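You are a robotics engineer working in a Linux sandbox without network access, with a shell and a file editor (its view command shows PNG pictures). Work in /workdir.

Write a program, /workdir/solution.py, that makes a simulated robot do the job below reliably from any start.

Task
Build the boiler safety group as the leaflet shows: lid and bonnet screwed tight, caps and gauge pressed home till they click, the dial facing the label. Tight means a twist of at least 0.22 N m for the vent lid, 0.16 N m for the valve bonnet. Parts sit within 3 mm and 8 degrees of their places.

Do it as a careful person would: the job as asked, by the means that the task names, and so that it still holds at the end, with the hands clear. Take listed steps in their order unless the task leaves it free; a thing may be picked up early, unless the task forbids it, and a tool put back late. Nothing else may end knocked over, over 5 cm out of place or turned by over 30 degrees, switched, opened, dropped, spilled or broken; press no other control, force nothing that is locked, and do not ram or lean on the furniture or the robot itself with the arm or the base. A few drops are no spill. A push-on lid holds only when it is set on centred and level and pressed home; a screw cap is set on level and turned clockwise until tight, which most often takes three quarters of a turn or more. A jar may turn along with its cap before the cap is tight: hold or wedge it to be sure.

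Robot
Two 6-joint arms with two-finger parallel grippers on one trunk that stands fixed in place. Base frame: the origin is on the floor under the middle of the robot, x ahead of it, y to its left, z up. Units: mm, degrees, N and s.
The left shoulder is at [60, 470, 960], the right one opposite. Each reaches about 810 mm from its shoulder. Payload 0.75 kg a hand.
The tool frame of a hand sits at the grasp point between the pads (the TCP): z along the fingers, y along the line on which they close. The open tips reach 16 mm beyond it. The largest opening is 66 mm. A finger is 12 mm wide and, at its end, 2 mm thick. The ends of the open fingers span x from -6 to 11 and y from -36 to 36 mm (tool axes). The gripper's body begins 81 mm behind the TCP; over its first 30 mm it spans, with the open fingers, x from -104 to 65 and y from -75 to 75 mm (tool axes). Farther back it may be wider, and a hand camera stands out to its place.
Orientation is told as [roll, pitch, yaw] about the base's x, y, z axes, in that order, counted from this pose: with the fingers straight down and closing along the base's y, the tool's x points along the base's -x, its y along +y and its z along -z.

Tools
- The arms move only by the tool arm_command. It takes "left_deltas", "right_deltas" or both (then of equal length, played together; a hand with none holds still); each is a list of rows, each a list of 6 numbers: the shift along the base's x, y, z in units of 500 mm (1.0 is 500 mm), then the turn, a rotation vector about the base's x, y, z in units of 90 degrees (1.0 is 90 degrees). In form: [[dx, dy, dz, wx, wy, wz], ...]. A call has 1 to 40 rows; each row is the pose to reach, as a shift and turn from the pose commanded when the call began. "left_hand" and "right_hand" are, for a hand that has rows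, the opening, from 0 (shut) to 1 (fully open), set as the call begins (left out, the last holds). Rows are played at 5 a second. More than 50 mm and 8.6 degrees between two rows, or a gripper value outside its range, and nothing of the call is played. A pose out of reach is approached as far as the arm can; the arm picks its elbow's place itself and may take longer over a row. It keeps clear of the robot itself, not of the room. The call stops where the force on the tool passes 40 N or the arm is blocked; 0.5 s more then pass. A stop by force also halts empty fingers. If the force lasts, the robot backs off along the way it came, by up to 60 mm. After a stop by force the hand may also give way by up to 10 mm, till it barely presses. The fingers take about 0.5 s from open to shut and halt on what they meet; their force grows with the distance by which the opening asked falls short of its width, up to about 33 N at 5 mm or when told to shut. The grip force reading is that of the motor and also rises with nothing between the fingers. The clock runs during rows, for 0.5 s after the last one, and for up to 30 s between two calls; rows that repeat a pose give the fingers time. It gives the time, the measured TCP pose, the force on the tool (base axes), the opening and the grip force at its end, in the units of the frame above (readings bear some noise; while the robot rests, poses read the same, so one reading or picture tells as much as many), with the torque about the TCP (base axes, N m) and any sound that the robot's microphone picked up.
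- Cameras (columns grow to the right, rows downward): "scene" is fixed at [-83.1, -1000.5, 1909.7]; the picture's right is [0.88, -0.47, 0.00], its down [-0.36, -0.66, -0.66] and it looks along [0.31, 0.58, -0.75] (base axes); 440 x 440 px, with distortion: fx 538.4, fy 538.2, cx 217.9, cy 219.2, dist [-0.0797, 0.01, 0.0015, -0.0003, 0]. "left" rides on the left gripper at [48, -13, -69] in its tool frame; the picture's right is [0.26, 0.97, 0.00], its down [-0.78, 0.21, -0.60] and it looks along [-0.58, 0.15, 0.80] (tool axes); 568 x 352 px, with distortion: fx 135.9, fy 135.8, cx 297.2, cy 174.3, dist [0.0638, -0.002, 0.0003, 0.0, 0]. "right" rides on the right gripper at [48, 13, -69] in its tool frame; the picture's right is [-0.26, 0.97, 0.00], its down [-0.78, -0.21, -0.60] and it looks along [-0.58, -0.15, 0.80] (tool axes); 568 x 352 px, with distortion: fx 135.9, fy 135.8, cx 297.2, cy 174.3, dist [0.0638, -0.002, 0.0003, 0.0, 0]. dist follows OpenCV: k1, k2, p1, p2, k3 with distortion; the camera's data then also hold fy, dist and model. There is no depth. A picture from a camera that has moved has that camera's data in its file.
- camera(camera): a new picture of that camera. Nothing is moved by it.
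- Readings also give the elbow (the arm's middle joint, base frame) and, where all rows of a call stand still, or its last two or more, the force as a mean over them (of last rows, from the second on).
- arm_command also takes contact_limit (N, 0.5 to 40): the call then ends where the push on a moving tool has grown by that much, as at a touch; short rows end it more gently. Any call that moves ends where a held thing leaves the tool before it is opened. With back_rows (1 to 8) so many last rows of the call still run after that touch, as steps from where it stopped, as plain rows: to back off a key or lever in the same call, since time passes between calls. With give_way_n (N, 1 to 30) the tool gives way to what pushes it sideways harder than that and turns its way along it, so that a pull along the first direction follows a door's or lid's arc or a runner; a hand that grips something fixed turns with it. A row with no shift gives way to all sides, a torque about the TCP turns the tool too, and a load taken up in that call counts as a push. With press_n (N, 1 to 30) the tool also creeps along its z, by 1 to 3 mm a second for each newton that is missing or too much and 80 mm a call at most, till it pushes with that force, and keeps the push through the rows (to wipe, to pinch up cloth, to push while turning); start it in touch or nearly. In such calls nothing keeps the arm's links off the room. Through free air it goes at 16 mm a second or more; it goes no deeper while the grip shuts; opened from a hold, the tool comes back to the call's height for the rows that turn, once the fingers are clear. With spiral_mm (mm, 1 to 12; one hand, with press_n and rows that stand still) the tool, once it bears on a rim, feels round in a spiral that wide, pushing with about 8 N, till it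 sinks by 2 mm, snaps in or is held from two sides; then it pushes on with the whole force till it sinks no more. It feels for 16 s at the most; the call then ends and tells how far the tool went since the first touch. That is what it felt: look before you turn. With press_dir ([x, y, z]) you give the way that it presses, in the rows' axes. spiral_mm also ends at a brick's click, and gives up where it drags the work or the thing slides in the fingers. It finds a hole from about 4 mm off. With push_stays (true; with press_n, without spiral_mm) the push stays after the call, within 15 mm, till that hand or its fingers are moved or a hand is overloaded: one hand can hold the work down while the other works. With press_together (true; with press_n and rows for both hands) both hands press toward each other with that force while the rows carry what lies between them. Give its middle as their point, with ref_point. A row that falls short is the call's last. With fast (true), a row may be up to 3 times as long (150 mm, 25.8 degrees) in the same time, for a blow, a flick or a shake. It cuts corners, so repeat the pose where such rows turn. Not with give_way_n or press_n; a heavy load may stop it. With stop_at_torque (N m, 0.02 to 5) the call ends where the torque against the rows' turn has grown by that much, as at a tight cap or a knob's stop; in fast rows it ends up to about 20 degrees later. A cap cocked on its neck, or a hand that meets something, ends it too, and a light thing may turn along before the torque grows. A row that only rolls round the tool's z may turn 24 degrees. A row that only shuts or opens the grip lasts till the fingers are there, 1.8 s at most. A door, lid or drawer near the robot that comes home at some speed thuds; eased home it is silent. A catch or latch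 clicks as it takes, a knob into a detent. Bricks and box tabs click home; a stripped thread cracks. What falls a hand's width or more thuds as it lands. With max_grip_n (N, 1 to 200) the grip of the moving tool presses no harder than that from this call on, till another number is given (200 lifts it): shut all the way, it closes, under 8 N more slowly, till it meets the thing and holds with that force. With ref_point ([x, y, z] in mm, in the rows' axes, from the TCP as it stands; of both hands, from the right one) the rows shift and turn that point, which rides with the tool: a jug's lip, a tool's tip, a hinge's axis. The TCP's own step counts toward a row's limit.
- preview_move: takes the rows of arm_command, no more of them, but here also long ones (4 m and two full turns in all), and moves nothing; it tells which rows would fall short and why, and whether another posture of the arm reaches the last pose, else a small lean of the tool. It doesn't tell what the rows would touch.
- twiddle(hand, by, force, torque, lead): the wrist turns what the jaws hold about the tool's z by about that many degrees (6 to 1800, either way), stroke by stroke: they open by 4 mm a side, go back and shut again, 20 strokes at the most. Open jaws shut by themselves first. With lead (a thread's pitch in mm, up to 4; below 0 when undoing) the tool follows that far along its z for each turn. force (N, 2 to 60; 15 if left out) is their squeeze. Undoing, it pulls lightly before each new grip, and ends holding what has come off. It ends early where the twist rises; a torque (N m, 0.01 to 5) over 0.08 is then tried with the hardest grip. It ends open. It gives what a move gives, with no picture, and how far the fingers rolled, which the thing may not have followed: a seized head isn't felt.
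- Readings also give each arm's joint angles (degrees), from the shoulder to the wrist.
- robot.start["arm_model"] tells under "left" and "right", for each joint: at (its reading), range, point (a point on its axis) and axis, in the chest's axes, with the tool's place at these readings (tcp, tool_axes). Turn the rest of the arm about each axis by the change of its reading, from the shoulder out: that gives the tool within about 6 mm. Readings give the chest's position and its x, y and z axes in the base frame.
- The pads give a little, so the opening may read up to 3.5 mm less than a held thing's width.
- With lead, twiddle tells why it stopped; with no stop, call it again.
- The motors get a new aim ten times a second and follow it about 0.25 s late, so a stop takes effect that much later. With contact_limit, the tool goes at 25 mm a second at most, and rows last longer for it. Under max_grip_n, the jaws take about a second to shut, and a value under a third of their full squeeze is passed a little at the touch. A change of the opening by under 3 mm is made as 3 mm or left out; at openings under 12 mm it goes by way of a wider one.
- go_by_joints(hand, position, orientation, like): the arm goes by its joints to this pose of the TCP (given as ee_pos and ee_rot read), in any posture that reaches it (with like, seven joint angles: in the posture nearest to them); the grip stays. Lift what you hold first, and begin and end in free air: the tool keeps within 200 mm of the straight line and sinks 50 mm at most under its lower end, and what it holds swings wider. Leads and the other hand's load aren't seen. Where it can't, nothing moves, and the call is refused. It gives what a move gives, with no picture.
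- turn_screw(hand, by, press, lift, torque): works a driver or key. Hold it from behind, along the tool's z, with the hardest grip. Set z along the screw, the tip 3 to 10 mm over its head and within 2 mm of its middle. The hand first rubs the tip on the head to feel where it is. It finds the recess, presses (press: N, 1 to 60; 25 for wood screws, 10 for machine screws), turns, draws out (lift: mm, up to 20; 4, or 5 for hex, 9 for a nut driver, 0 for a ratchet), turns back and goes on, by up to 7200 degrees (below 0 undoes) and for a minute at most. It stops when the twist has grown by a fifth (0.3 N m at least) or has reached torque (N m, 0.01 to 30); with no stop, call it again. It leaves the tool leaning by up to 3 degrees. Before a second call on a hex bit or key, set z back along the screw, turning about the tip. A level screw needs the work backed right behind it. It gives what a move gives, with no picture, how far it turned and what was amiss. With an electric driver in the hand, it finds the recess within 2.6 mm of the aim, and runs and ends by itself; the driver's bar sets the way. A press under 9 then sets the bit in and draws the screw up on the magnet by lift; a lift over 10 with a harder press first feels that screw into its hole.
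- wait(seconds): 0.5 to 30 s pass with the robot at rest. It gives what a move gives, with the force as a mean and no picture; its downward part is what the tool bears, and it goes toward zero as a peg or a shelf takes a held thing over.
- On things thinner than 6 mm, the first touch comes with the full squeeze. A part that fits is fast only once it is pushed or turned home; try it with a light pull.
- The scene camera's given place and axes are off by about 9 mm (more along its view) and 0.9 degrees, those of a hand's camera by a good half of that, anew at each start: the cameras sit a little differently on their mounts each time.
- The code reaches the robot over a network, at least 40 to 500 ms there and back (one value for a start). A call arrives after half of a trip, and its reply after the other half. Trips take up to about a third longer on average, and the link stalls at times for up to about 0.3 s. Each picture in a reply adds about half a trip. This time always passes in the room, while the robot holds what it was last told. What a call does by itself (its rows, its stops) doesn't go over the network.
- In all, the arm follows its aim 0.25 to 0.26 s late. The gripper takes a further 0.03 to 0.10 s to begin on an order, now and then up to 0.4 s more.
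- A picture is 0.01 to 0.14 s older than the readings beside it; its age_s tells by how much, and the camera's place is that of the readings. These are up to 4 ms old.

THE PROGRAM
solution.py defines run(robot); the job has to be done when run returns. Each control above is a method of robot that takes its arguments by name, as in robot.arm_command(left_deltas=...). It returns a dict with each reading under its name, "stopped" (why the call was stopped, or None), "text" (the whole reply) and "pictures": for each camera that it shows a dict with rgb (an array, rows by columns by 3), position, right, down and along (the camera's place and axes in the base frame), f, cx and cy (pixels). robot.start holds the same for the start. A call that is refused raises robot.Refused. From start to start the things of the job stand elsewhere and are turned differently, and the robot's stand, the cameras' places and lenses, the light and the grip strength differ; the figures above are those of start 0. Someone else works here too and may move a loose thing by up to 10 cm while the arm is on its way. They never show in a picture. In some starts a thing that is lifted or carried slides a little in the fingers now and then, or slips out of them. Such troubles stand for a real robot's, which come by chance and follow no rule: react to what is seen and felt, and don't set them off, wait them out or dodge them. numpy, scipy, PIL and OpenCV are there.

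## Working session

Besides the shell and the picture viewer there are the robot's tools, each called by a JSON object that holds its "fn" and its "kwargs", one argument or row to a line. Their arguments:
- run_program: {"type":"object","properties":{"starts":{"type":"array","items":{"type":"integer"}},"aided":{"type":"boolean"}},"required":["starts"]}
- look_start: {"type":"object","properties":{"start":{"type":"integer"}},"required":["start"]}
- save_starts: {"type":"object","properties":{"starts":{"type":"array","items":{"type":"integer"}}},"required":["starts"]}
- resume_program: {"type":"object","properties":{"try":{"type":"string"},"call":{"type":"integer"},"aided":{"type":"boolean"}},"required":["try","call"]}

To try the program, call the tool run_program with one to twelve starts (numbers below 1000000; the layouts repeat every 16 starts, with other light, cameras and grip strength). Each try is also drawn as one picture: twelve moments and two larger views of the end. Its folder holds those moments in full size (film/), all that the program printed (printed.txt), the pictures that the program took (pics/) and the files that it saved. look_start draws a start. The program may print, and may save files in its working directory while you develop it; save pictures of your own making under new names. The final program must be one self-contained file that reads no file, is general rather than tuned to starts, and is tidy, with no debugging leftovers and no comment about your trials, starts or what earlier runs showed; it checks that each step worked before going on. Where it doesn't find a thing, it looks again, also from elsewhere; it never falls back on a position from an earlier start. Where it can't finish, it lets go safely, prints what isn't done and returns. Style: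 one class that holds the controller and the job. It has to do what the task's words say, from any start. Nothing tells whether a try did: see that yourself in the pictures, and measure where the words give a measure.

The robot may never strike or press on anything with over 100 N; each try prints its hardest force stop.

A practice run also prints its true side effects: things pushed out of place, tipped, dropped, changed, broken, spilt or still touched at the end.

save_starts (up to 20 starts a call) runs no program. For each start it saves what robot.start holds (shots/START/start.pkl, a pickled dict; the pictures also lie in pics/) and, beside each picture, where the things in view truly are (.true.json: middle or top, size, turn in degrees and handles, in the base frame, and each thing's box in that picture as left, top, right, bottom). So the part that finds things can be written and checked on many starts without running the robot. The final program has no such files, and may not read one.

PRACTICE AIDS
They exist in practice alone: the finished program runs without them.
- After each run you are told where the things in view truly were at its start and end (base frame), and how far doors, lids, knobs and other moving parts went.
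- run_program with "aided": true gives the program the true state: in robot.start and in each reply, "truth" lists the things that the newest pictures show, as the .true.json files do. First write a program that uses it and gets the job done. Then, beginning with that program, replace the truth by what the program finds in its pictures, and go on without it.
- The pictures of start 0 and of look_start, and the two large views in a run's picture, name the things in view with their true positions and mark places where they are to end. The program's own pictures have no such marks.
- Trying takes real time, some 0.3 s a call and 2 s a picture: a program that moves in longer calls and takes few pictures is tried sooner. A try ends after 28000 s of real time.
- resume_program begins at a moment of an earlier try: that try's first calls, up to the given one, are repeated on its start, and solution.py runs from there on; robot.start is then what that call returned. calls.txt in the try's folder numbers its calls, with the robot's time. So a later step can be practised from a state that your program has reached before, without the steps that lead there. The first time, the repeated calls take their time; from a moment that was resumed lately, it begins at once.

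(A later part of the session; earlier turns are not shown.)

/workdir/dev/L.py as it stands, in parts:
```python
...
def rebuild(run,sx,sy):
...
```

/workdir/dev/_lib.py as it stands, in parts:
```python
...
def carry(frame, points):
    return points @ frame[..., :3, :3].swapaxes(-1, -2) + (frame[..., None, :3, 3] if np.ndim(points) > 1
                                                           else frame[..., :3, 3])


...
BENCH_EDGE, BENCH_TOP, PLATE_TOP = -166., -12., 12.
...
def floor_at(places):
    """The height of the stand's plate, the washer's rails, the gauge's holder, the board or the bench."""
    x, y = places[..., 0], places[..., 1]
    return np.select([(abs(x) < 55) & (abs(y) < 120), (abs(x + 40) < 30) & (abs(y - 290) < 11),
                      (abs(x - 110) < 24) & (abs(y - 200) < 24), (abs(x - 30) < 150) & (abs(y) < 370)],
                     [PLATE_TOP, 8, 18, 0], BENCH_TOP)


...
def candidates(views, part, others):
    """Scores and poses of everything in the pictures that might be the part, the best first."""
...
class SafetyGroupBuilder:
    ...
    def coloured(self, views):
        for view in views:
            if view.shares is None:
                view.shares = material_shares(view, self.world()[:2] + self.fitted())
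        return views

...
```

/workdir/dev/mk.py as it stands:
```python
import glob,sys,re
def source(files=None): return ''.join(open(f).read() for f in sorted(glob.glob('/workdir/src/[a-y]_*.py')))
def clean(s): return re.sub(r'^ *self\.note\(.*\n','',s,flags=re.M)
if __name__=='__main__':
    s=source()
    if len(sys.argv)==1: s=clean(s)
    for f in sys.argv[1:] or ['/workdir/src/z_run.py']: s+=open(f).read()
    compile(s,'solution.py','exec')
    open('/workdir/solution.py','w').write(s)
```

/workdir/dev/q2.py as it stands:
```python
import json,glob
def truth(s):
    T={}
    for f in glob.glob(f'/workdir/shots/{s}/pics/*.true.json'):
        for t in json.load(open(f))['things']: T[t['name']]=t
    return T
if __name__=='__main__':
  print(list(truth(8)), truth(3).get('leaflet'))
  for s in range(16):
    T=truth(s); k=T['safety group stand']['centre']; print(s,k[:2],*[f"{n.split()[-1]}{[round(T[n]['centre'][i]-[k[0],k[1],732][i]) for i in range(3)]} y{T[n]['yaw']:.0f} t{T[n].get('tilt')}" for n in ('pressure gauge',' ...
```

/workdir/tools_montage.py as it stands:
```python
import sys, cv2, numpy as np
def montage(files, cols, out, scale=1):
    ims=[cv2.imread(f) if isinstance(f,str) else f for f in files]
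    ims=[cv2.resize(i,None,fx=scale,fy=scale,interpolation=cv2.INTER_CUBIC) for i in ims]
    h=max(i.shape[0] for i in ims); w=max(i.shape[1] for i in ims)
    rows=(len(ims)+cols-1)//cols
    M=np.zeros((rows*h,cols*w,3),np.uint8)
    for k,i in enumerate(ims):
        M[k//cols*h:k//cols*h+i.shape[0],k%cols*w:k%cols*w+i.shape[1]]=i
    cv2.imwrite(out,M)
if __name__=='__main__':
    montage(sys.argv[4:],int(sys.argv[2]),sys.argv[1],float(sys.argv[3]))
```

```bash
cd /workdir/dev; cat ../src/m_plan.py; cat ../src/k_robot.py
```

```text
    # ------------------------------------------------------------------------------------------------ planning

    def obstacles(self, but):
        """Height maps of everything but a part, widened by three margins."""
        top = heights([BOARD, NEIGHBOURS, self.platform()] + self.others(but))
        return [widened(top, margin) for margin in (2, 6, 10)]

    def rate(self, arm, tools, widths, maps):
        """How awkward it is to open the fingers at each tool pose and rise from it; infinite where it can't be."""
        cost = np.full(len(tools), np.inf)
        fit = np.flatnonzero((tools[:, 2, 2] < -np.cos(np.radians(61))) & (abs(tools[:, 2, 1]) < .6))
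        for lift in (25, 0):
            joints = self.joints_at(arm, rise(lift) @ tools[fit]) if len(fit) else np.zeros((0, 6))
            fit, joints = fit[joint_room(joints) > 1], joints[joint_room(joints) > 1]
        for share in np.array_split(np.arange(len(fit)), len(fit) // 2000 + 1):
            q, tool, width = joints[share], tools[fit[share]], widths[fit[share]]
            fingers = carry(tool, np.hstack([finger_points(self.opened(width)), finger_points(width, 0)]))
            tight, loose = headroom(maps[0], fingers), headroom(maps[1], fingers)
            near, far = (headroom(top, carry(tool, hand_points(arm.sign))) for top in maps[1:])
            lean = np.degrees(np.arctan2(-tool[:, 2, 0], -tool[:, 2, 2]))
            cost[fit[share]] = (np.where((tight > .7) & (near > 4), 0, np.inf) + 4 * (loose < .7)
                                + np.maximum(4 - tight, 0) + .25 * np.clip(20 - far, 0, 60)
                                + .1 * np.maximum(11 - joint_room(q), 0) ** 2 + .2 * np.maximum(40 - q[:, 4], 0)
                                + .1 * np.maximum(65 - q[:, 2], 0) + ((lean - 12) / 20) ** 2 + 30 * abs(tool[:, 2, 1]))
        for failed in self.failed_grips:
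            cost[fit] += 12 * np.all(abs(tools[fit] - failed) < [.25, .25, .25, 15], axis=(1, 2))
        return cost

    @staticmethod
    def opened(width):
        return np.minimum(width + 13, MAX_OPENING)

    @staticmethod
    def equivalents(part, frame):
        """The poses that look the same as the given one."""
        if not part.round:
            return frame[None]
        level = heading(frame[2, :2]) if abs(frame[2, 2]) < .99 else 0
        return frame @ spin(2, level + np.arange(0, 360, 10.))

    def options(self, grips, poses, maps):
        """For each arm and grip, the cost of the best of the given part poses, and which one that is. The lower
        a pose, the better."""
        tools = (poses[:, None] @ invert(grips.pose)).reshape(-1, 4, 4)
        cost = np.array([self.rate(arm, tools, np.tile(grips.width, len(poses)), maps) for arm in self.arms])
        cost = cost.reshape(2, len(poses), -1) + .25 * (poses[:, 2, 3:] - poses[:, 2, 3].min())
        return cost.min(1), cost.argmin(1)

    def free_patches(self, part):
        """For each arm, a place on the board with room for a part."""
        top = heights([BOARD] + self.others(part))
        room = cv2.distanceTransform(np.uint8(abs(top) < .1), cv2.DIST_L2, 3) * MAP_STEP
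        for arm in self.arms:
            places = mesh(np.arange(-80, 100, 10), arm.sign * np.arange(150, 340, 10), [0])
            free = room[tuple(((places[:, :2] - MAP_CORNER) / MAP_STEP).astype(int).T)]
            reach = np.linalg.norm(places - self.shoulder(arm), axis=1)
            yield places[np.argmax(np.minimum(free, part.size + 40) - .1 * abs(reach - 480))]

    @staticmethod
    def resting(part, place, turned):
        """The poses in which a part, turned in one of the given ways, rests on the board."""
        turned = turned @ rise(-part.height / 2)
        return list(pose(place - carry(turned[0], part.hull)[:, 2].min() * Z) @ turned)

    def stopovers(self, part):
        """Poses in which a part can be left for a new grip: on free patches of the board, or in its socket."""
        frames, yaws = [], spin(2, np.arange(0, 360, 30.))
        for place in self.free_patches(part):
            for tilt in part.tilts[:2] if part.round else (np.copysign(90, -part.pose[2, 0] - .3),):
                frames += self.resting(part, place, yaws[:None if tilt else 1] @ spin(1, tilt))
        return frames + ([] if part.round else list(self.stand.pose @ pose(SOCKET + 62 * Z) @ yaws))

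    def access(self, part):
        """The cost of the best way to pick a part up."""
        cost, _ = self.options(part.grips, self.equivalents(part, part.pose), self.obstacles(part))
        return (cost + part.grips.cost).min()

    def best_stand_place(self, part):
        """Where to slide the stand, within what is allowed, so that a hand gets at a part behind it."""
        home, found = self.stand.pose, []
        loose = widened(heights([body for body in self.others(part)[1:] if body.seat is None] + [part]), 2)
        plate = mesh(np.linspace(-55, 55, 23), np.linspace(-120, 120, 49), [1])
        for place in self.STAND_SHIFT * spin(2, np.arange(0, 360, 30.))[:, :3, 0]:
            self.stand.pose = pose(place, home[:3, :3])
            if headroom(loose, carry(self.stand.pose, plate)) > 0:
                found.append((self.access(part), place))
        self.stand.pose = home
        cost, place = min(found, key=lambda pair: pair[0], default=(np.inf, None))
        if not np.isfinite(cost):
            raise Trouble(f'neither hand can get at the {part.name}')
        return place

    def plan(self, part, goals):
        """The next move of a part: to one of the goal poses if any grip allows it, else to a stopover on the way."""
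        maps, here = self.obstacles(part), self.equivalents(part, part.pose)
        start, first = self.options(part.grips, here, maps)
        usable = np.isfinite(start.min(0))
        grips, first, start = subset(part.grips, usable), first[:, usable], (start + part.grips.cost)[:, usable]
        stops, worth = [goals], np.zeros(1)
        rated = [self.options(grips, goals, maps)]
        if (start + rated[0][0]).min() > 45:
            stops += [self.equivalents(part, frame) for frame in self.stopovers(part)]
            rated += [self.options(grips, poses, maps) for poses in stops[1:]]
            usual = subset(part.grips, part.grips.cost < 12)
            cost = np.array([self.options(usual, poses, maps)[0] for poses in stops])
            for _ in range(4):
                onward = (cost + worth[:, None, None]).min(0) + usual.cost
                worth = np.r_[0, 25 + (cost[1:] + onward).min((1, 2))]
        total = start + np.array([cost for cost, _ in rated]) + worth[:, None, None]
        stop, k, g = np.unravel_index(total.argmin(), total.shape)
        if not np.isfinite(total.min()):
            raise Trouble(f'neither hand can take the {part.name} where it has to go')
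        return Item(arm=self.arms[k], grip=grips.pose[g], width=grips.width[g], start=here[first[k, g]],
                    end=stops[stop][rated[stop][1][k, g]], final=stop == 0, cost=total.min())
# ------------------------------------------------------------------------------------------------- the builder

class Trouble(Exception):
    """A step did not work out."""


class SafetyGroupBuilder:
    """Calibrates the arms by sight, then finds, fetches, fits and checks each part in the leaflet's order."""

    TRAVEL_HEIGHT = 215.
    STAND_SHIFT = 36.
    MODEL_NOISE = variance(.45, .1)
    SURVEY_PLACES = ((120, 450), (150, 250), (130, 60), (-120, 120), (-120, 400))

    def __init__(self, robot):
        self.robot = robot
        self.arms = [Item(side=side, sign=sign, errors=np.zeros(20), offset=np.zeros(6), play=np.zeros(6), load=None,
                          balance=np.array([5.15, .01, -.27]), mount=None, rays=None)
                     for side, sign in (('left', 1), ('right', -1))]
        self.layout = self.rough_layout = np.array([480., 0, 732, 0])
        self.clicks, self.watcher, self.haste = 0, None, 1
        self.read(robot.start)
        for arm in self.arms:
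            arm.drawn_mount = invert(self.read_tool(arm)) @ self.read_camera(robot.start['pictures'][arm.side])
        self.prior = np.diag(np.r_[80, 80, 4, 15, ARM_ERROR_SPREAD, ARM_ERROR_SPREAD] ** -2.)
        self.doubt = np.linalg.inv(self.prior)
        self.sightings, self.views, self.failed_grips = [], [], []
        self.stand, self.stand_pushed = Item(**vars(STAND)), False
        self.parts = {part.name: part for part in make_parts()}
        self.steps = [Item(part=self.parts[name], site=site, mouth=mouth, rest=rest, home=home, twist=TWISTS.get(name),
                           pushed=name in PUSH_FITS, reached=False, clicked=False, turned=0, done=False)
                      for name, site, mouth, rest, home in STEPS]

    # ------------------------------------------------------------------------------------------------ readings

    def read(self, reply):
        """Takes in a reply. The joints are fitted to both their own readings and the tool's."""
        self.reply = reply
        self.clicks += 'snap' in reply['text']
        for arm in self.arms:
            joints = np.delete(reply[arm.side + '_joint angles'], 2) * [-arm.sign, 1, 1, -arm.sign, 1, -arm.sign]
            axes = Rotation.from_euler('xyz', reply[arm.side + '_ee_rot'], degrees=True).as_matrix() * [-1, 1, -1]
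            tools = links(joints + np.vstack([np.zeros(6), .01 * np.eye(6)]))[-1]
            weight = np.repeat([.15, 1], 3)
            slope = gap(tools[1:], tools[0]) / .01 * weight
            miss = gap(pose(reply[arm.side + '_ee_pos'] - SHOULDERS[arm.side], axes), tools[0]) * weight
            arm.joints = joints + np.linalg.solve(slope @ slope.T + np.eye(6), slope @ miss)
            arm.opening, arm.twist = reply[arm.side + '_gripper_width'], reply[arm.side + '_wrist_torque'][2]
            arm.force = reply[arm.side + '_force'] @ self.work_frame()[:3, :3]

    @staticmethod
    def read_tool(arm):
        return pose(SHOULDERS[arm.side]) @ links(arm.joints)[-1]

    @staticmethod
    def read_camera(picture):
        left, _, right = np.linalg.svd(np.c_[picture['right'], picture['down'], picture['along']])
        return pose(picture['position'], left @ right)

    def work_frame(self):
        return pose(self.layout[:3]) @ spin(2, self.layout[3])

    def tool(self, arm, joints=None):
        """The true pose of the tool in the work frame."""
        return nudge(true_tool(arm.side, arm.joints if joints is None else joints, arm.errors, self.layout), arm.offset)

    def joints_at(self, arm, tool, least_bend=0):
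        shoulder, tip = arm_frames(arm.side, arm.errors, self.layout)
        tool = invert(shoulder) @ nudge(tool, -arm.offset) @ invert(tip)
        return joints_for(tool, arm.errors[12:14], least_bend) - arm.errors[:6]

    def joints_near(self, arm, tool, least_elbow=JOINT_LOW[2] - 2):
        """Joint positions for a pose, pulled in where it is out of reach."""
        return np.clip(self.joints_at(arm, tool, least_elbow - ELBOW_BEND), JOINT_LOW - 4, JOINT_HIGH + .5)

    def shoulder(self, arm):
        return arm_frames(arm.side, arm.errors, self.layout)[0][:3, 3]

    def outward(self, arm, place):
        """The azimuth from the shoulder to a place."""
        return heading(place - self.shoulder(arm))

    # -------------------------------------------------------------------------------------------------- moving

    @staticmethod
    def stride(path, step, turn_step):
        """The length of each leg of a joint path, in steps of the given shift or turn."""
        tools = links(path)[-1]
        moves = gap(tools[1:], tools[:-1])
        return np.maximum(np.linalg.norm(moves[:, :3], axis=1) / step, np.linalg.norm(moves[:, 3:], axis=1) / turn_step)

    def send(self, arm, commands, opening=None, **options):
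        """Plays joint commands, given without sag, as rows. Returns whether all of them were played."""
        commands = np.vstack([arm.joints + arm.play, commands])
        parts = np.ceil(self.stride(commands, 45, 7.8) / (3 if options.get('fast') else 1) + 1e-9).astype(int)
        commands = np.vstack([np.linspace(a, b, n + 1)[1:] for a, b, n in zip(commands, commands[1:], parts)])
        for first in range(0, len(commands), 40):
            chunk = np.vstack([arm.joints + arm.play, commands[first:first + 40]])
            tools = links(chunk - joint_sag(np.vstack([arm.joints, chunk[1:]])))[-1]
            options[arm.side + '_deltas'] = (gap(tools[1:], tools[0]) / ([500] * 3 + [90] * 3)).tolist()
            if opening is not None:
                options[arm.side + '_hand'] = float(np.clip(opening / MAX_OPENING, 0, 1))
            try:
                self.read(self.robot.arm_command(**options))
            except self.robot.Refused as refusal:
                raise Trouble(f'a move was refused: {refusal}') from None
            arm.play = chunk[-1] - arm.joints
            if 'commanded pose is now the measured' in self.reply['text']:
                arm.play = joint_sag(arm.joints)
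            if 'left the tool' in self.reply['text']:
                self.read(dict(self.robot.wait(seconds=1.5), stopped=self.reply['stopped']))
            if arm.load and arm.opening < 2.5:
                raise Trouble(f'the {arm.load.name} slipped out of the fingers')
            if self.reply['stopped']:
                return False
        return True

    def follow(self, arm, path, hold=1, free=True, share=1, push=0, **options):
        """Follows joint positions, leading each joint by a share of its play and by what it yields under a push
        downward. In free air, what is left over is learnt."""
        band = joint_play(arm.joints)
        lead, place, commands = np.clip(arm.play / band, -1, 1), arm.joints, []
        for joints, band in zip(path, joint_play(path)):
            moves = abs(joints - place) > .02
            lead, place = np.where(moves, share * np.sign(joints - place), lead), np.where(moves, joints, place)
            commands.append(joints + lead * band)
        commands = np.array(commands + commands[-1:] * hold)
        if push:
            yielding = joint_torques(commands, -push * Z, links(commands)[-1][:, :3, 3]) / JOINT_STIFFNESS
            commands += yielding * np.minimum(np.arange(1, len(commands) + 1) / 3, 1)[:, None]
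        done = self.send(arm, commands, **options)
        if done and free:
            arm.play = lead * band
        return done

    def paced(self, arm, path, step, turn_step):
        """Rows along a joint path that start and end gently. A nearly straight elbow is moved slowly, since its
        torque reads as a large force."""
        path = np.vstack([arm.joints, path])
        bending = abs(np.diff(175 / np.maximum(path[:, 2] - ELBOW_BEND, 15)))
        length = np.r_[0, np.cumsum(np.maximum(self.stride(path, step, turn_step), bending) + 1e-9)]
        count = int(np.ceil(length[-1] + 1))
        pace = np.cumsum(np.minimum(np.minimum(np.arange(count) + .8, np.arange(count)[::-1] + .35), 1))
        return np.array([np.interp(pace / pace[-1] * length[-1], length, column) for column in path.T]).T

    def line(self, arm, start, goal):
        """Joint positions along a straight line."""
        return self.joints_near(arm, nudge(start, np.linspace(0, 1, 13)[1:, None] * gap(goal, start)))

    def slide(self, arm, goal, step=25, **options):
        """A straight move; step is the length of a row."""
        path = self.paced(arm, self.line(arm, self.tool(arm), goal), step, min(step / 2, 6))
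        return self.follow(arm, path, **options)

    def travel(self, arm, goal, **options):
        """Up, across above everything on the board with the elbow well bent, and down."""
        start = self.tool(arm)
        moves = gap(goal, start)
        if np.linalg.norm(moves[:2]) < 25 and np.linalg.norm(moves[3:]) < 15:
            path = self.line(arm, start, goal)
        else:
            arm.offset = np.zeros(6)
            start = self.tool(arm)
            above = [rise(max(self.TRAVEL_HEIGHT - tool[2, 3], 0)) @ tool for tool in (start, goal)]
            above = self.tool(arm, self.joints_near(arm, np.array(above), least_elbow=50))
            up, down = self.line(arm, start, above[0]), self.line(arm, goal, above[1])[::-1]
            across = self.tool(arm, np.linspace(up[-1], down[0], 25))
            across[:, 2, 3] = np.maximum(across[:, 2, 3], self.TRAVEL_HEIGHT)
            path = np.vstack([up, self.joints_near(arm, across), down, self.joints_near(arm, goal)])
        if not self.follow(arm, self.paced(arm, path, 55 * self.haste, 13 * self.haste), hold=2, fast=True, **options):
            self.haste = max(.7 * self.haste, .3)
            raise Trouble(f'the {arm.side} arm was stopped on its way')

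    def steer(self, arm, goal, point, tolerance, tries=4):
        """Trims a point of the tool toward its place in the goal pose. The joints stick, so it takes a few tries."""
        for _ in range(tries):
            miss = carry(goal, point) - carry(self.tool(arm), point)
            if np.hypot(*miss[:2]) < tolerance and abs(miss[2]) < 2 * tolerance:
                break
            miss[2] *= abs(miss[2]) > 1.2 * tolerance
            self.follow(arm, self.joints_near(arm, pose(miss) @ self.tool(arm))[None], share=.75)

    def set_fingers(self, arm, opening, rows=2, **options):
        self.send(arm, np.tile(arm.joints + arm.play, (rows, 1)), opening, **options)

    def park_pose(self, arm):
        joints = np.array([-8. * arm.sign, -15, 112, 0, 80, 0])
        return self.tool(arm, joints)

    def park(self, arm):
        self.watcher = None
        if abs(self.joints_at(arm, self.park_pose(arm)) - arm.joints).max() > 5:
            self.travel(arm, self.park_pose(arm))

    def other(self, arm):
        return self.arms[arm is self.arms[0]]

    def make_way(self, arm):
        self.park(self.other(arm))

    # ------------------------------------------------------------------------------------------------- looking

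    def snap(self, arm):
        """A picture from a hand's camera, placed as the arm's model says."""
        picture = self.robot.camera(camera=arm.side)['pictures'][arm.side]
        joints = joints_for(pose(-SHOULDERS[arm.side]) @ self.read_camera(picture) @ invert(arm.drawn_mount))
        arm.play, arm.joints = arm.play + arm.joints - joints, joints
        rgb = picture['rgb'].astype(np.float32)
        view = Item(arm=arm, rgb=rgb, joints=joints, opening=arm.opening, distortion=np.array(picture['dist'], float),
                    focal=np.array([picture['f'], picture['fy']]), centre=np.array([picture['cx'], picture['cy']]),
                    hidden=np.zeros(rgb.shape[:2], np.uint8), shares=None)
        height, width = view.hidden.shape
        if arm.rays is None:
            arm.rays = sight_lines(view, mesh(np.arange(.5, height, 2), np.arange(.5, width, 2))[:, ::-1].copy())
        view.balance = arm.balance
        if arm.mount is None:
            arm.mount = camera_mount([view], arm.drawn_mount)
        view.camera = self.tool(arm) @ arm.mount
        covered = behind_fingers(arm.mount[:3, 3], arm.rays @ arm.mount[:3, :3].T, arm.opening)
        other = self.other(arm)
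        seen_from = invert(self.tool(other)) @ view.camera
        if np.linalg.norm(seen_from[:3, 3]) < 400:
            rays = arm.rays @ seen_from[:3, :3].T
            covered |= behind_fingers(seen_from[:3, 3], rays, other.opening)
            covered |= np.isfinite(cast([Item(pose=np.eye(4), solids=HAND_BODY)], seen_from[:3, 3], rays)[0])
        view.hidden = cv2.dilate(np.kron(covered.reshape(height // 2, -1), np.ones((2, 2))).astype(np.uint8),
                                 np.ones((5, 5)))
        view.hidden[:3] = view.hidden[-3:] = view.hidden[:, :3] = view.hidden[:, -3:] = 1
        expected = cast(self.world()[:2], view.camera[:3, 3], arm.rays[::7] @ view.camera[:3, :3].T)[1]
        board = (expected == MATERIAL['wood']) & (view.hidden[::2, ::2].ravel()[::7] == 0)
        if board.sum() > 80:
            colours = cv2.blur(rgb, (3, 3))[::2, ::2].reshape(-1, 3)[::7]
            arm.balance = view.balance = board_colour(log_colour(colours[board]))
        return view

    def world(self):
        """Everything whose place is known."""
        for arm in self.arms:
            if arm.load:
                arm.load.pose = self.tool(arm) @ arm.load.grip
        for part in self.fitted():
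            part.pose = self.stand.pose @ part.seat
        return [BOARD, self.stand] + [part for part in self.parts.values() if part.pose is not None]

    def platform(self):
        return Item(pose=invert(self.work_frame()), solids=[PLATFORM])

    def fitted(self):
        return [part for part in self.parts.values() if part.seat is not None]

    def camera_model(self, arm, joints):
        """Camera poses at the joint positions, and their derivatives by the layout and both arms' errors."""
        own = np.r_[:4, np.arange(20) + (4 if arm is self.arms[0] else 24)]
        values = np.r_[self.layout, arm.errors] + np.vstack([np.zeros(24), .01 * np.eye(24)])[:, None]
        cameras = true_tool(arm.side, joints, values[..., 4:], values[..., :4]) @ arm.mount
        slopes = np.zeros((len(joints), 6, 44))
        slopes[..., own] = gap(cameras[1:], cameras[0]).transpose(1, 2, 0) / .01
        return cameras[0], slopes

    def calibrate(self):
        """Fits the stand's place and both arms' errors to all camera poses that were measured so far."""
        for _ in range(4 if len(self.sightings) < 8 else 1):
            values = np.r_[self.layout, self.arms[0].errors, self.arms[1].errors]
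            firmness, pull = self.prior.copy(), self.prior @ (np.r_[self.rough_layout, np.zeros(40)] - values)
            for arm in self.arms:
                own = [sighting for sighting in self.sightings if sighting.side == arm.side]
                if not own:
                    continue
                cameras, slopes = self.camera_model(arm, np.array([sighting.joints for sighting in own]))
                for sighting, camera, slope in zip(own, cameras, slopes):
                    miss = gap(sighting.pose, camera)
                    weight = 1 / (1 + miss @ sighting.information @ miss / 30) if sighting.used else 1
                    firmness += weight * slope.T @ sighting.information @ slope
                    pull += weight * slope.T @ (sighting.pull + sighting.information @ miss)
            self.doubt = np.linalg.inv(firmness)
            self.layout, self.arms[0].errors, self.arms[1].errors = np.split(values + self.doubt @ pull, [4, 24])
        self.sightings[-1].used = True

    def locate(self, view):
        """Finds a view's true camera pose from the board and the stand, and learns from it."""
        arm, world = view.arm, self.world()
        (camera,), (slope,) = self.camera_model(arm, view.joints[None])
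        spread = slope @ self.doubt @ slope.T + self.MODEL_NOISE

        def measure(frame, radius):
            view.camera = frame
            found = []
            for body in (BOARD, self.stand):
                edges = contour(view, body, world, 2.5 if radius < 5 else 5)
                found.append((-edge_motion(edges, frame[:3, 3]), *find_edges(view, edges, radius)))
            return map(np.concatenate, zip(*found))
        rough = np.sqrt(np.trace(spread[3:, 3:])) > 1
        fit = align(camera, spread, measure, (30, 22, 16, 12, 8, 6, 4, 3, 2, 2) if rough else (5, 3, 2))
        view.camera, view.support = fit.pose, fit.support
        if fit.support * fit.count > (150 if rough else 40) and fit.support > .35:
            soften = np.linalg.inv(np.eye(6) + fit.information @ self.MODEL_NOISE)
            self.sightings.append(Item(side=arm.side, joints=view.joints, pose=fit.pose, used=False,
                                       information=soften @ fit.information, pull=soften @ fit.pull))
            self.calibrate()
        elif rough:
            return False
        else:
            view.camera = camera
        arm.offset = gap(view.camera @ invert(arm.mount), true_tool(arm.side, view.joints, arm.errors, self.layout))
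        self.views = self.views[-23:] + [view]
        return True

    def look(self, arm):
        view = self.snap(arm)
        if self.stand_pushed:
            fit_body(self.stand, [view], self.world(), variance([4, 4, .01], [.01, .01, 2]), (12, 8, 5, 3, 2))
            self.stand_pushed = False
        if not self.locate(view):
            raise Trouble('the stand is not where it was seen')
        return view

    def lookouts(self, arm, place, distances, azimuths):
        """Tool poses from which the camera looks past the fingers at a place, and how awkward each of them is."""
        azimuth, lean, ahead, distance = mesh(azimuths, range(-20, 71, 5), range(-5, 30, 5), distances).T
        tools = aim(place, self.outward(arm, place) + azimuth, lean)
        sight = (tools @ spin(1, -ahead))[:, :3, 2]
        tools[:, :3, 3] += place - distance[:, None] * sight - carry(tools, arm.drawn_mount[:3, 3])
        points = carry(tools, np.vstack([finger_points(MAX_OPENING)[::3], hand_points(arm.sign)]))
        top = widened(heights(self.world() + [NEIGHBOURS]), 24).clip(58)
        blocked = (headroom(top, points) < 25) | (headroom(heights([self.platform()]), points) < 10)
        joints = self.joints_at(arm, tools)
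        cost = .7 * abs(ahead - 10) + .4 * (distance - distances[0]) + 1e3 * blocked + 500 * (joint_room(joints) < 4)
        return Item(tool=tools, joints=joints, azimuth=azimuth, sight=sight, slant=lean + ahead, cost=cost)

    def lookout(self, arm, place, distance, turned=0, slant=15):
        """The best tool pose to see a place from about that distance, side and slant."""
        found = self.lookouts(arm, place, distance + np.array([0, 40, 80]), turned + np.arange(-40, 41, 20))
        return found.tool[np.argmin(found.cost + abs(found.slant - slant) + .3 * abs(found.azimuth - turned))]

    def arm_points(self, arm, joints):
        """Points on the hand, and points along the forearm."""
        tool = self.tool(arm, joints)
        frames = links(joints)
        elbow, wrist = ((tool @ invert(frames[-1]) @ frames[k])[..., None, :3, 3] for k in (2, 4))
        hand = carry(tool, np.vstack([finger_points(MAX_OPENING)[::7], hand_points(arm.sign)[::2]]))
        return hand, elbow + np.linspace(0, 1, 7)[:, None] * (wrist - elbow)

    def watch(self, arm, place):
        """Sets the other hand where its camera sees a place on the stand from the side of the working hand."""
        other, tool = self.other(arm), self.tool(arm)
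        found = self.lookouts(other, place, [170, 200, 230, 270], np.arange(-60, 61, 10))
        skew = abs(angle_between(found.sight * [1, 1, 0], np.cross(Z, tool[:3, 1])) - 80)
        cost = found.cost + .6 * abs(found.slant - 58) + .5 * skew
        hand, forearm = (points.reshape(-1, 3) for points in
                         self.arm_points(arm, self.joints_at(arm, rise(np.array([-70, -35, 0, 30])) @ tool)))
        for k in np.argsort(cost)[:(cost < 300).sum()]:
            own_hand, own_forearm = self.arm_points(other, found.joints[k])
            if min(cdist(own_hand, hand).min() - 45, cdist(own_hand, forearm).min() - 80,
                   cdist(own_forearm, hand).min() - 80, cdist(own_forearm, forearm).min() - 120) > 0:
                self.travel(other, found.tool[k], opening=MAX_OPENING)
                self.watcher = other
                return

    def look_at(self, arm, place, distance, turned=0, slant=15):
        self.make_way(arm)
        self.travel(arm, self.lookout(arm, np.asarray(place, float), distance, turned, slant), opening=MAX_OPENING)
        return self.look(arm)

    def find_bearings(self):
        """Finds the stand, calibrates both arms and their cameras against it and looks over the bench."""
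        for arm in self.arms:
            self.park(arm)
        for arm in self.arms:
            views = []
            for x, y in ((0, 60), (60, 0), (-60, 120), (0, -60)):
                lookout = self.lookout(arm, np.array([x, arm.sign * y, 0]), 320, slant=25)
                self.travel(arm, lookout, opening=MAX_OPENING)
                views.append(self.snap(arm))
                if not self.sightings:
                    found, score = find_stand(views[-1])
                    if score < .08:
                        continue
                    place = carry(self.work_frame(), np.r_[found[:2], 0])
                    self.layout = self.rough_layout = np.r_[place, self.layout[3] + found[2]]
                if self.locate(views[-1]):
                    break
            else:
                raise Trouble('the stand was not found')
            for x, y, distance, turned in ((0, 40, 230, 35), (40, 130, 260, -35), (30, 310, 250, 0)):
                views.append(self.look_at(arm, (x, arm.sign * y, 0), distance, arm.sign * turned))
                arm.mount = camera_mount(views, arm.drawn_mount)
                self.calibrate()
            for x, y in self.SURVEY_PLACES:
                self.look_at(arm, (x, arm.sign * y, 0), 260)
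            self.park(arm)
```

```bash
cd /workdir/dev; ls ../runs/050_start209 ../runs/044_start200 | head -30; cat pl.py; cat t.py
```

```text
../runs/044_start200:
calls.txt
film
film.png
pics
printed.txt
solution.py

../runs/050_start209:
calls.txt
film
film.png
pics
printed.txt
solution.py
# list camera calls of a clean run with picture number, time and TCP in the work frame: RUN standx standy a b
import sys,glob,json
from L import *
run=sys.argv[1]; sx,sy,a,b_=map(float,sys.argv[2:6])
calls=[l.split() for l in open(f'/workdir/runs/{run}/calls.txt')]
cams=[(int(c[0]),float(c[1])) for c in calls if c[-1]=='camera']
fs=sorted((f for f in glob.glob(f'/workdir/runs/{run}/pics/*.json') if '/000_' not in f),key=lambda f:int(f.split('/')[-1].split('_')[0]))
r=Dummy(); r.start=pickle.load(open('/workdir/shots/2/start.pkl','rb')); b=SafetyGroupBuilder(r); out=[]
for (c,t),f in zip(cams,fs):
    if a<=c<=b_:
        j=json.load(open(f)); arm=b.arms['right' in f]; T=b.read_camera(j)@invert(arm.drawn_mount)
        out.append(f"c{c} {t:.0f}s p{f.split('/')[-1].split('_')[0]}{arm.side[0]} "+','.join('%.0f'%v for v in T[:3,3]-[sx,sy,732]))
print(' | '.join(out))
from L import *
for s in map(int,sys.argv[1:]):
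    b=synth(s)
    out=f'{s} stand {b.layout[:2].round()} '
    for st in b.steps:
        p=st.part; n=p.name
        if p.pose is None: out+=f'{n[-6:]}:? '
        else:
            t0=time.time()
            try:
                if not np.isfinite(b.access(p)):
                    pl=b.best_stand_place(p); b.stand.pose=pose(pl); out+=f'SHIFT{pl.round()} '
                m=b.plan(p,b.goals(st)); out+=f'{n[-6:]}:{m.cost:.0f}{"" if m.final else "*w%.0f/%.0fs"%(m.width,time.time()-t0)} '
            except Trouble as t:
                maps=b.obstacles(p); c,f=b.options(p.grips,b.equivalents(p,p.pose),maps)
                out+=f'\n   {n[-6:]}:FAIL {t} pick {np.isfinite(c).sum(1)} mid {middle_of(p).round()} r %.0f axis %.0f/%.0f\n'%(min(np.linalg.norm((middle_of(p)-b.shoulder(a))[:2]) for a in b.arms),heading(p.pose[:3,2]),angle_between(p.pose[:3,2],Z))
        p.seat=pose(st.site+st.home*Z)
        if st.twist:
            try: a,l,az=b.widest_arc(p,st.site+(st.home+p.waist[0]+2)*Z,p.waist[1]); out+=f'({a.side[0]} {l} {5*len(az)}) '
            except Trouble: out+='(NOARC) '
    print(out,flush=True)
```

```bash
cd /workdir/dev; cat > z18.py <<'E'
from L import *
for run in sys.argv[1:]:
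    s=int(run.split('start')[1])%16; k=truth(s)['safety group stand']['centre']
    b=rebuild(run,k[0],k[1]); views=b.coloured(b.views); out=[]
    for p in b.parts.values():
        c=candidates(views,p,[b.stand])
        on=[(round(float(s),2),carry(f,p.height/2*Z).round().tolist()) for s,f in c if floor_at(carry(f,p.height/2*Z))==PLATE_TOP and s>.1]
        if on: out.append((p.name,round(float(c[0][0]),2),on[0]))
    print(run,len(views),out,flush=True)
E
timeout 570 python z18.py 044_start200 044_start201 044_start202 044_start203 044_start204 044_start205 > a.out 2>&1 &
timeout 570 python z18.py 044_start206 050_start209 050_start211 050_start212 050_start213 050_start215; wait; cat a.out
```

```text
044_start206 18 [('vent cap', 0.27, (0.11, [-17.0, 30.0, 20.0])), ('spring', 0.54, (0.13, [-51.0, -3.0, 19.0]))]
050_start209 18 [('vent cap', 0.42, (0.1, [-18.0, -36.0, 20.0])), ('spring', 0.42, (0.12, [48.0, -61.0, 16.0]))]
050_start211 18 [('vent cap', 0.62, (0.12, [-17.0, 36.0, 20.0])), ('spring', 0.57, (0.14, [-51.0, -29.0, 19.0]))]
044_start200 18 [('vent cap', 0.43, (0.11, [-18.0, -28.0, 20.0])), ('spring', 0.56, (0.1, [23.0, 63.0, 28.0]))]
044_start201 18 [('spring', 0.39, (0.12, [50.0, -74.0, 19.0]))]
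```

```bash
cd /workdir/dev; pgrep -af "z1[68]"; sed -n '/^def clear_views/,/^def candidates/p' ../src/e_find.py; python mk.py; cd ..; awk 'length>120{print FILENAME": "FNR}' solution.py; grep -n "note(\|truth\|open(" solution.py; wc -l solution.py; tail -8 solution.py; cd dev; timeout 400 python t.py 0 13
```

```text
def clear_views(views, place, radius, others):
    """The views that show a place with nothing else in the way, the nearest and steepest first."""
    def clear(view):
        eye = view.camera[:3, 3]
        reach, _, body = cast(others, eye, place - eye)
        free = body[0] < 0 or reach[0] > 1 + radius / np.linalg.norm(place - eye)
        free = free or eye[2] + reach[0] * (place - eye)[2] < PLATE_TOP
        return (free and unit(place - eye)[2] < -.45
                and in_sight(view, place + mesh([-radius, radius], [-radius, radius], [0])).all())
    return sorted(filter(clear, views), key=lambda view: np.sum((view.camera[:3, 3] - place) ** 2 * [2, 2, 1]))


def candidates(views, part, others):
1849 solution.py
                    break
        self.attempt(self.finish, 3)
        left = [step.part.name for step in self.steps if not step.done]
        print('Not fitted: ' + ', '.join(left) + '.' if left else 'The safety group is built.')


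def run(robot):
    SafetyGroupBuilder(robot).build()
0 stand [473. -30.] float:5 washer:12 nt lid:2 (l 15 145) nt cap:9 pindle:0 spring:7 collar:7 bonnet:14 (r 5 145) ve cap:2  gauge:89*w50/4s 
13 stand [523.  70.] float:17 washer:11 nt lid:24 (l 10 145) nt cap:8 pindle:3 spring:10 collar:10 bonnet:60*w52/12s (r 40 115) ve cap:6 SHIFT[-36.   0.   0.]  gauge:100*w50/4s 
```

{"fn": "run_program", "kwargs": {
  "starts": [216,217,218,219,220,221,222,223]
}}

```text
start 216: the program ran to its end; ended at 1183 s after 637 calls; force stops 0; side effects: none; picture: runs/055_start216/film.png
truly, at the start (base frame, mm): float middle [470.0, 535.0, 737.0], turned 2.0 degrees; fibre washer middle [433.0, 410.0, 741.0], turned -90.0 degrees; valve spindle middle [342.0, -6.0, 750.0], turned 66.0 degrees; spring middle [459.0, -100.0, 749.0], turned 149.0 degrees; spring collar middle [525.0, -25.0, 736.0], turned 82.0 degrees; vent lid middle [573.0, 451.0, 748.0], turned -153.0 degrees; vent cap middle [366.0, 299.0, 739.0], turned 10.0 degrees; valve bonnet middle [687.0, -211.0, 738.0], turned 15.0 degrees; valve cap middle [378.0, -223.0, 741.0], turned -14.0 degrees; pressure gauge middle [584.0, 285.0, 768.0], turned 165.0 degrees; safety group stand middle [473.0, 120.0, 782.0], turned -90.0 degrees; safety group kit board middle [503.0, 120.0, 735.0], turned -90.0 degrees; air vent middle [660.0, 624.0, 762.0], turned -90.0 degrees
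truly, at the end (base frame, mm): fibre washer middle [473.0, 194.0, 821.0], turned 60.0 degrees; vent lid middle [473.0, 195.0, 839.0], turned -150.0 degrees; vent cap middle [473.0, 195.0, 853.0], turned 150.0 degrees; valve bonnet middle [473.0, 45.0, 836.0], turned 30.0 degrees; valve cap middle [473.0, 45.0, 862.0], turned -134.0 degrees; pressure gauge middle [473.0, 120.0, 828.0], turned -91.0 degrees; blue thermometer middle [598.0, 624.0, 743.0], turned -90.0 degrees; safety group stand middle [473.0, 120.0, 782.0], turned -90.0 degrees
The safety group is built.

start 217: the program ran to its end; ended at 1231 s after 622 calls; force stops 0; side effects: none; picture: runs/055_start217/film.png
truly, at the start (base frame, mm): float middle [483.0, 223.0, 756.0], turned 17.0 degrees; fibre washer middle [383.0, 360.0, 741.0], turned -90.0 degrees; valve spindle middle [420.0, -116.0, 762.0], turned 45.0 degrees; spring middle [343.0, -254.0, 749.0], turned 1.0 degrees; spring collar middle [360.0, -161.0, 736.0], turned -87.0 degrees; vent lid middle [548.0, 431.0, 748.0], turned 59.0 degrees; vent cap middle [333.0, 181.0, 739.0], turned -108.0 degrees; valve bonnet middle [535.0, -125.0, 750.0], turned -172.0 degrees; valve cap middle [430.0, -266.0, 741.0], turned 38.0 degrees; pressure gauge middle [623.0, 309.0, 738.0], turned -2.0 degrees; safety group stand middle [423.0, 70.0, 782.0], turned -90.0 degrees; safety group kit board middle [453.0, 70.0, 735.0], turned -90.0 degrees
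truly, at the end (base frame, mm): fibre washer middle [423.0, 144.0, 821.0], turned 148.0 degrees; vent lid middle [423.0, 144.0, 839.0], turned -178.0 degrees; vent cap middle [423.0, 144.0, 853.0], turned -126.0 degrees; valve bonnet middle [422.0, -6.0, 836.0], turned -97.0 degrees; valve cap middle [422.0, -6.0, 862.0], turned -163.0 degrees; pressure gauge middle [423.0, 69.0, 828.0], turned -88.0 degrees; blue thermometer middle [548.0, 574.0, 743.0], turned -90.0 degrees; air vent middle [610.0, 574.0, 762.0], turned -90.0 degrees; red thermometer middle [548.0, 646.0, 743.0], turned -90.0 degrees; square parts block middle [579.0, 610.0, 733.0], turned -90.0 degrees; air vent middle [610.0, 646.0, 762.0], turned -90.0 degrees
Trouble: the fingers missed the fibre washer.
Trouble: the fibre washer is no longer where it was.
The safety group is built.

start 218: the program ran to its end; ended at 1218 s after 596 calls; force stops 0; side effects: none; picture: runs/055_start218/film.png
truly, at the start (base frame, mm): float middle [548.0, 402.0, 756.0], turned 89.0 degrees; fibre washer middle [483.0, 410.0, 741.0], turned -90.0 degrees; valve spindle middle [437.0, 126.0, 762.0], turned 69.0 degrees; spring middle [539.0, -139.0, 749.0], turned 121.0 degrees; spring collar middle [543.0, -275.0, 725.0], turned -88.0 degrees; vent lid middle [664.0, 245.0, 748.0], turned -169.0 degrees; vent cap middle [404.0, 398.0, 739.0], turned 65.0 degrees; valve bonnet middle [692.0, 102.0, 749.0], turned 179.0 degrees; valve cap middle [527.0, -49.0, 741.0], turned 99.0 degrees; pressure gauge middle [690.0, 179.0, 744.0], turned 68.0 degrees; safety group stand middle [523.0, 120.0, 782.0], turned -90.0 degrees; safety group kit board middle [553.0, 120.0, 735.0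], turned -90.0 degrees
truly, at the end (base frame, mm): vent lid middle [524.0, 195.0, 839.0], turned -158.0 degrees; vent cap middle [524.0, 195.0, 853.0], turned -146.0 degrees; valve bonnet middle [523.0, 45.0, 836.0], turned -175.0 degrees; valve cap middle [523.0, 45.0, 862.0], turned 65.0 degrees; pressure gauge middle [524.0, 120.0, 828.0], turned -88.0 degrees; safety group stand middle [524.0, 120.0, 782.0], turned -90.0 degrees
Trouble: the pressure gauge is no longer where it was.
The safety group is built.

start 219: the program ran to its end; ended at 1240 s after 620 calls; force stops 0; side effects: none; picture: runs/055_start219/film.png
truly, at the start (base frame, mm): float middle [473.0, 259.0, 756.0], turned 105.0 degrees; fibre washer middle [533.0, 310.0, 741.0], turned -90.0 degrees; valve spindle middle [458.0, -281.0, 762.0], turned 94.0 degrees; spring middle [644.0, -341.0, 749.0], turned 52.0 degrees; spring collar middle [488.0, -79.0, 736.0], turned 59.0 degrees; vent lid middle [691.0, 344.0, 748.0], turned -55.0 degrees; vent cap middle [619.0, 303.0, 739.0], turned 126.0 degrees; valve bonnet middle [705.0, -204.0, 750.0], turned -11.0 degrees; valve cap middle [434.0, -153.0, 729.0], turned -60.0 degrees; pressure gauge middle [719.0, 210.0, 768.0], turned 59.0 degrees; safety group stand middle [573.0, 20.0, 782.0], turned -90.0 degrees
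truly, at the end (base frame, mm): fibre washer middle [573.0, 95.0, 821.0], turned 75.0 degrees; vent lid middle [574.0, 94.0, 839.0], turned 158.0 degrees; vent cap middle [574.0, 94.0, 853.0], turned 146.0 degrees; valve bonnet middle [573.0, -56.0, 836.0], turned -61.0 degrees; valve cap middle [573.0, -56.0, 862.0], turned -10.0 degrees; pressure gauge middle [573.0, 19.0, 828.0], turned -89.0 degrees
The safety group is built.

start 220: the program ran to its end; ended at 1240 s after 618 calls; force stops 0; side effects: none; picture: runs/055_start220/film.png
truly, at the start (base frame, mm): float middle [423.0, 174.0, 744.0], turned -105.0 degrees; fibre washer middle [533.0, 310.0, 741.0], turned -90.0 degrees; valve spindle middle [465.0, -45.0, 762.0], turned 125.0 degrees; spring middle [596.0, -360.0, 737.0], turned -121.0 degrees; spring collar middle [439.0, 38.0, 725.0], turned 90.0 degrees; vent lid middle [672.0, 288.0, 748.0], turned 96.0 degrees; vent cap middle [462.0, 262.0, 739.0], turned 104.0 degrees; valve bonnet middle [734.0, -231.0, 750.0], turned 48.0 degrees; valve cap middle [537.0, -302.0, 741.0], turned 136.0 degrees; pressure gauge middle [687.0, 156.0, 744.0], turned 26.0 degrees; safety group stand middle [573.0, 20.0, 782.0], turned -90.0 degrees; safety group kit board middle [603.0, 20.0, 735.0], turned -90.0 degrees
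truly, at the end (base frame, mm): fibre washer middle [573.0, 95.0, 821.0], turned -173.0 degrees; vent lid middle [573.0, 95.0, 839.0], turned 33.0 degrees; vent cap middle [573.0, 95.0, 853.0], turned -138.0 degrees; valve bonnet middle [574.0, -55.0, 836.0], turned 109.0 degrees; valve cap middle [574.0, -55.0, 862.0], turned 96.0 degrees; pressure gauge middle [574.0, 20.0, 828.0], turned -88.0 degrees
The safety group is built.

start 221: the program ran to its end; ended at 2272 s after 1197 calls; force stops 0; side effects: none; picture: runs/055_start221/film.png
truly, at the start (base frame, mm): float middle [361.0, 120.0, 736.0], turned -89.0 degrees; fibre washer middle [483.0, 360.0, 741.0], turned -90.0 degrees; valve spindle middle [428.0, -220.0, 762.0], turned 153.0 degrees; spring middle [442.0, -289.0, 749.0], turned -1.0 degrees; spring collar middle [410.0, 9.0, 736.0], turned -140.0 degrees; vent lid middle [670.0, 114.0, 748.0], turned -29.0 degrees; vent cap middle [498.0, 225.0, 739.0], turned 101.0 degrees; valve bonnet middle [671.0, -198.0, 750.0], turned 110.0 degrees; valve cap middle [419.0, -121.0, 741.0], turned -64.0 degrees; pressure gauge middle [610.0, 16.0, 747.0], turned 93.0 degrees; safety group stand middle [523.0, 70.0, 782.0], turned -90.0 degrees; safety group kit board middle [553.0, 70.0, 735.0], turned -90.0 degrees
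truly, at the end (base frame, mm): float middle [86.0, 151.0, 62.0], turned -33.0 degrees; fibre washer middle [483.0, 360.0, 741.0], turned -90.0 degrees; valve spindle middle [428.0, -220.0, 762.0], turned 153.0 degrees; spring middle [442.0, -289.0, 749.0], turned -1.0 degrees; spring collar middle [410.0, 9.0, 736.0], turned -140.0 degrees; vent lid middle [670.0, 114.0, 748.0], turned -29.0 degrees; vent cap middle [498.0, 225.0, 739.0], turned 101.0 degrees; valve bonnet middle [671.0, -198.0, 750.0], turned 110.0 degrees; valve cap middle [419.0, -121.0, 741.0], turned -64.0 degrees; pressure gauge middle [610.0, 16.0, 747.0], turned 93.0 degrees; blue thermometer middle [648.0, 574.0, 743.0], turned -90.0 degrees
Trouble: the float slipped out of the fingers.
Trouble: the float is nowhere to be seen.
Trouble: the float is nowhere to be seen.
Trouble: the float is nowhere to be seen.
Trouble: the float is nowhere to be seen.
Trouble: the float is nowhere to be seen.
Trouble: the float is nowhere to be seen.
Trouble: the float is nowhere to be seen.
Trouble: the float is nowhere to be seen.
Trouble: the float is nowhere to be seen.
Not fitted: float, fibre washer, vent lid, vent cap, valve spindle, spring, spring collar, valve bonnet, valve cap, pressure gauge.

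start 222: the program ran to its end; ended at 1638 s after 806 calls; force stops 0; side effects: none; picture: runs/055_start222/film.png
truly, at the start (base frame, mm): float middle [514.0, 491.0, 736.0], turned -3.0 degrees; fibre washer middle [433.0, 360.0, 741.0], turned -90.0 degrees; valve spindle middle [358.0, 93.0, 762.0], turned 119.0 degrees; spring middle [389.0, -109.0, 749.0], turned -13.0 degrees; spring collar middle [431.0, -243.0, 736.0], turned -112.0 degrees; vent lid middle [601.0, 401.0, 748.0], turned -120.0 degrees; vent cap middle [379.0, 484.0, 728.0], turned 171.0 degrees; valve bonnet middle [612.0, -12.0, 750.0], turned 83.0 degrees; valve cap middle [342.0, -225.0, 736.0], turned 18.0 degrees; pressure gauge middle [573.0, 222.0, 744.0], turned 85.0 degrees; safety group stand middle [473.0, 70.0, 782.0], turned -90.0 degrees; safety group kit board middle [503.0, 70.0, 735.0], turned -90.0 degrees
truly, at the end (base frame, mm): fibre washer middle [473.0, 142.0, 821.0], turned -81.0 degrees; vent lid middle [473.0, 142.0, 839.0], turned 177.0 degrees; vent cap middle [473.0, 142.0, 853.0], turned 41.0 degrees; valve bonnet middle [473.0, -8.0, 836.0], turned -89.0 degrees; valve cap middle [473.0, -8.0, 862.0], turned -100.0 degrees; pressure gauge middle [473.0, 67.0, 828.0], turned -87.0 degrees; blue thermometer middle [598.0, 574.0, 743.0], turned -90.0 degrees; red thermometer middle [598.0, 646.0, 743.0], turned -90.0 degrees; air vent middle [660.0, 574.0, 762.0], turned -90.0 degrees; square parts block middle [629.0, 610.0, 733.0], turned -90.0 degrees
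Trouble: the fibre washer does not sit right.
Trouble: the fingers missed the vent cap.
Trouble: the vent cap is no longer where it was.
Trouble: the vent cap does not go in.
The safety group is built.

start 223: the program ran to its end; ended at 1370 s after 609 calls; force stops 0; side effects: none; picture: runs/055_start223/film.png
truly, at the start (base frame, mm): float middle [416.0, 173.0, 756.0], turned 89.0 degrees; fibre washer middle [483.0, 260.0, 741.0], turned -90.0 degrees; valve spindle middle [346.0, -97.0, 722.0], turned -36.0 degrees; spring middle [569.0, -381.0, 749.0], turned -31.0 degrees; spring collar middle [522.0, -208.0, 736.0], turned -59.0 degrees; vent lid middle [653.0, 231.0, 748.0], turned -147.0 degrees; vent cap middle [535.0, 245.0, 739.0], turned 140.0 degrees; valve bonnet middle [654.0, -190.0, 750.0], turned 152.0 degrees; valve cap middle [531.0, -279.0, 741.0], turned -14.0 degrees; pressure gauge middle [669.0, 132.0, 744.0], turned -28.0 degrees; safety group stand middle [523.0, -30.0, 782.0], turned -90.0 degrees; safety group kit board middle [553.0, -30.0, 735.0], turned -90.0 degrees
truly, at the end (base frame, mm): fibre washer middle [523.0, 45.0, 821.0], turned 160.0 degrees; vent lid middle [523.0, 45.0, 839.0], turned -160.0 degrees; vent cap middle [523.0, 45.0, 853.0], turned 81.0 degrees; valve bonnet middle [523.0, -105.0, 836.0], turned 139.0 degrees; valve cap middle [523.0, -105.0, 862.0], turned -125.0 degrees; pressure gauge middle [523.0, -30.0, 828.0], turned -88.0 degrees; blue thermometer middle [648.0, 474.0, 743.0], turned -90.0 degrees
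Trouble: the valve spindle slipped out of the fingers.
The safety group is built.
```

```bash
cd /workdir/dev; cp ../solution.py ../solution_055.py; sed -n 40,85p ../runs/055_start221/calls.txt; python pl.py 055_start221 523 70 40 90
```

```text
40 67.0 s arm_command
41 100.0 s arm_command
42 100.1 s camera
43 103.9 s arm_command
44 104.0 s camera
45 107.3 s arm_command
46 107.4 s camera
47 115.1 s arm_command
48 115.2 s camera
49 117.8 s arm_command
50 118.8 s arm_command
51 119.8 s arm_command
52 120.8 s arm_command
53 121.8 s arm_command
54 123.8 s arm_command
55 125.6 s arm_command
56 127.1 s arm_command
57 129.2 s wait
58 130.4 s arm_command
59 131.4 s arm_command
60 134.5 s arm_command
61 134.6 s camera
62 138.4 s arm_command
63 138.5 s camera
64 141.8 s arm_command
65 141.9 s camera
66 145.5 s arm_command
67 145.6 s camera
68 148.0 s arm_command
69 148.1 s camera
70 150.9 s arm_command
71 151.0 s camera
72 153.9 s arm_command
73 154.0 s camera
74 156.7 s arm_command
75 156.8 s camera
76 159.9 s arm_command
77 163.0 s arm_command
78 163.1 s camera
79 166.4 s arm_command
80 168.3 s arm_command
81 168.4 s camera
82 170.7 s arm_command
83 173.6 s arm_command
84 173.8 s camera
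85 177.0 s arm_command
c42 100s p054l -146,37,107 | c44 104s p056l -153,53,105 | c46 107s p059l -129,19,117 | c48 115s p062l -191,45,47 | c61 135s p077l -146,40,114 | c63 138s p080l -156,57,107 | c65 142s p082l -121,37,111 | c67 146s p084l -159,64,177 | c69 148s p087l -111,14,178 | c71 151s p089l -114,161,180 | c73 154s p091l 5,21,174 | c75 157s p094l 15,165,176 | c78 163s p097r -105,-170,179 | c81 168s p101l -117,296,180 | c84 174s p104r 9,-179,178 | c87 180s p108l 11,298,178 | c89 183s p110l 85,45,163
```

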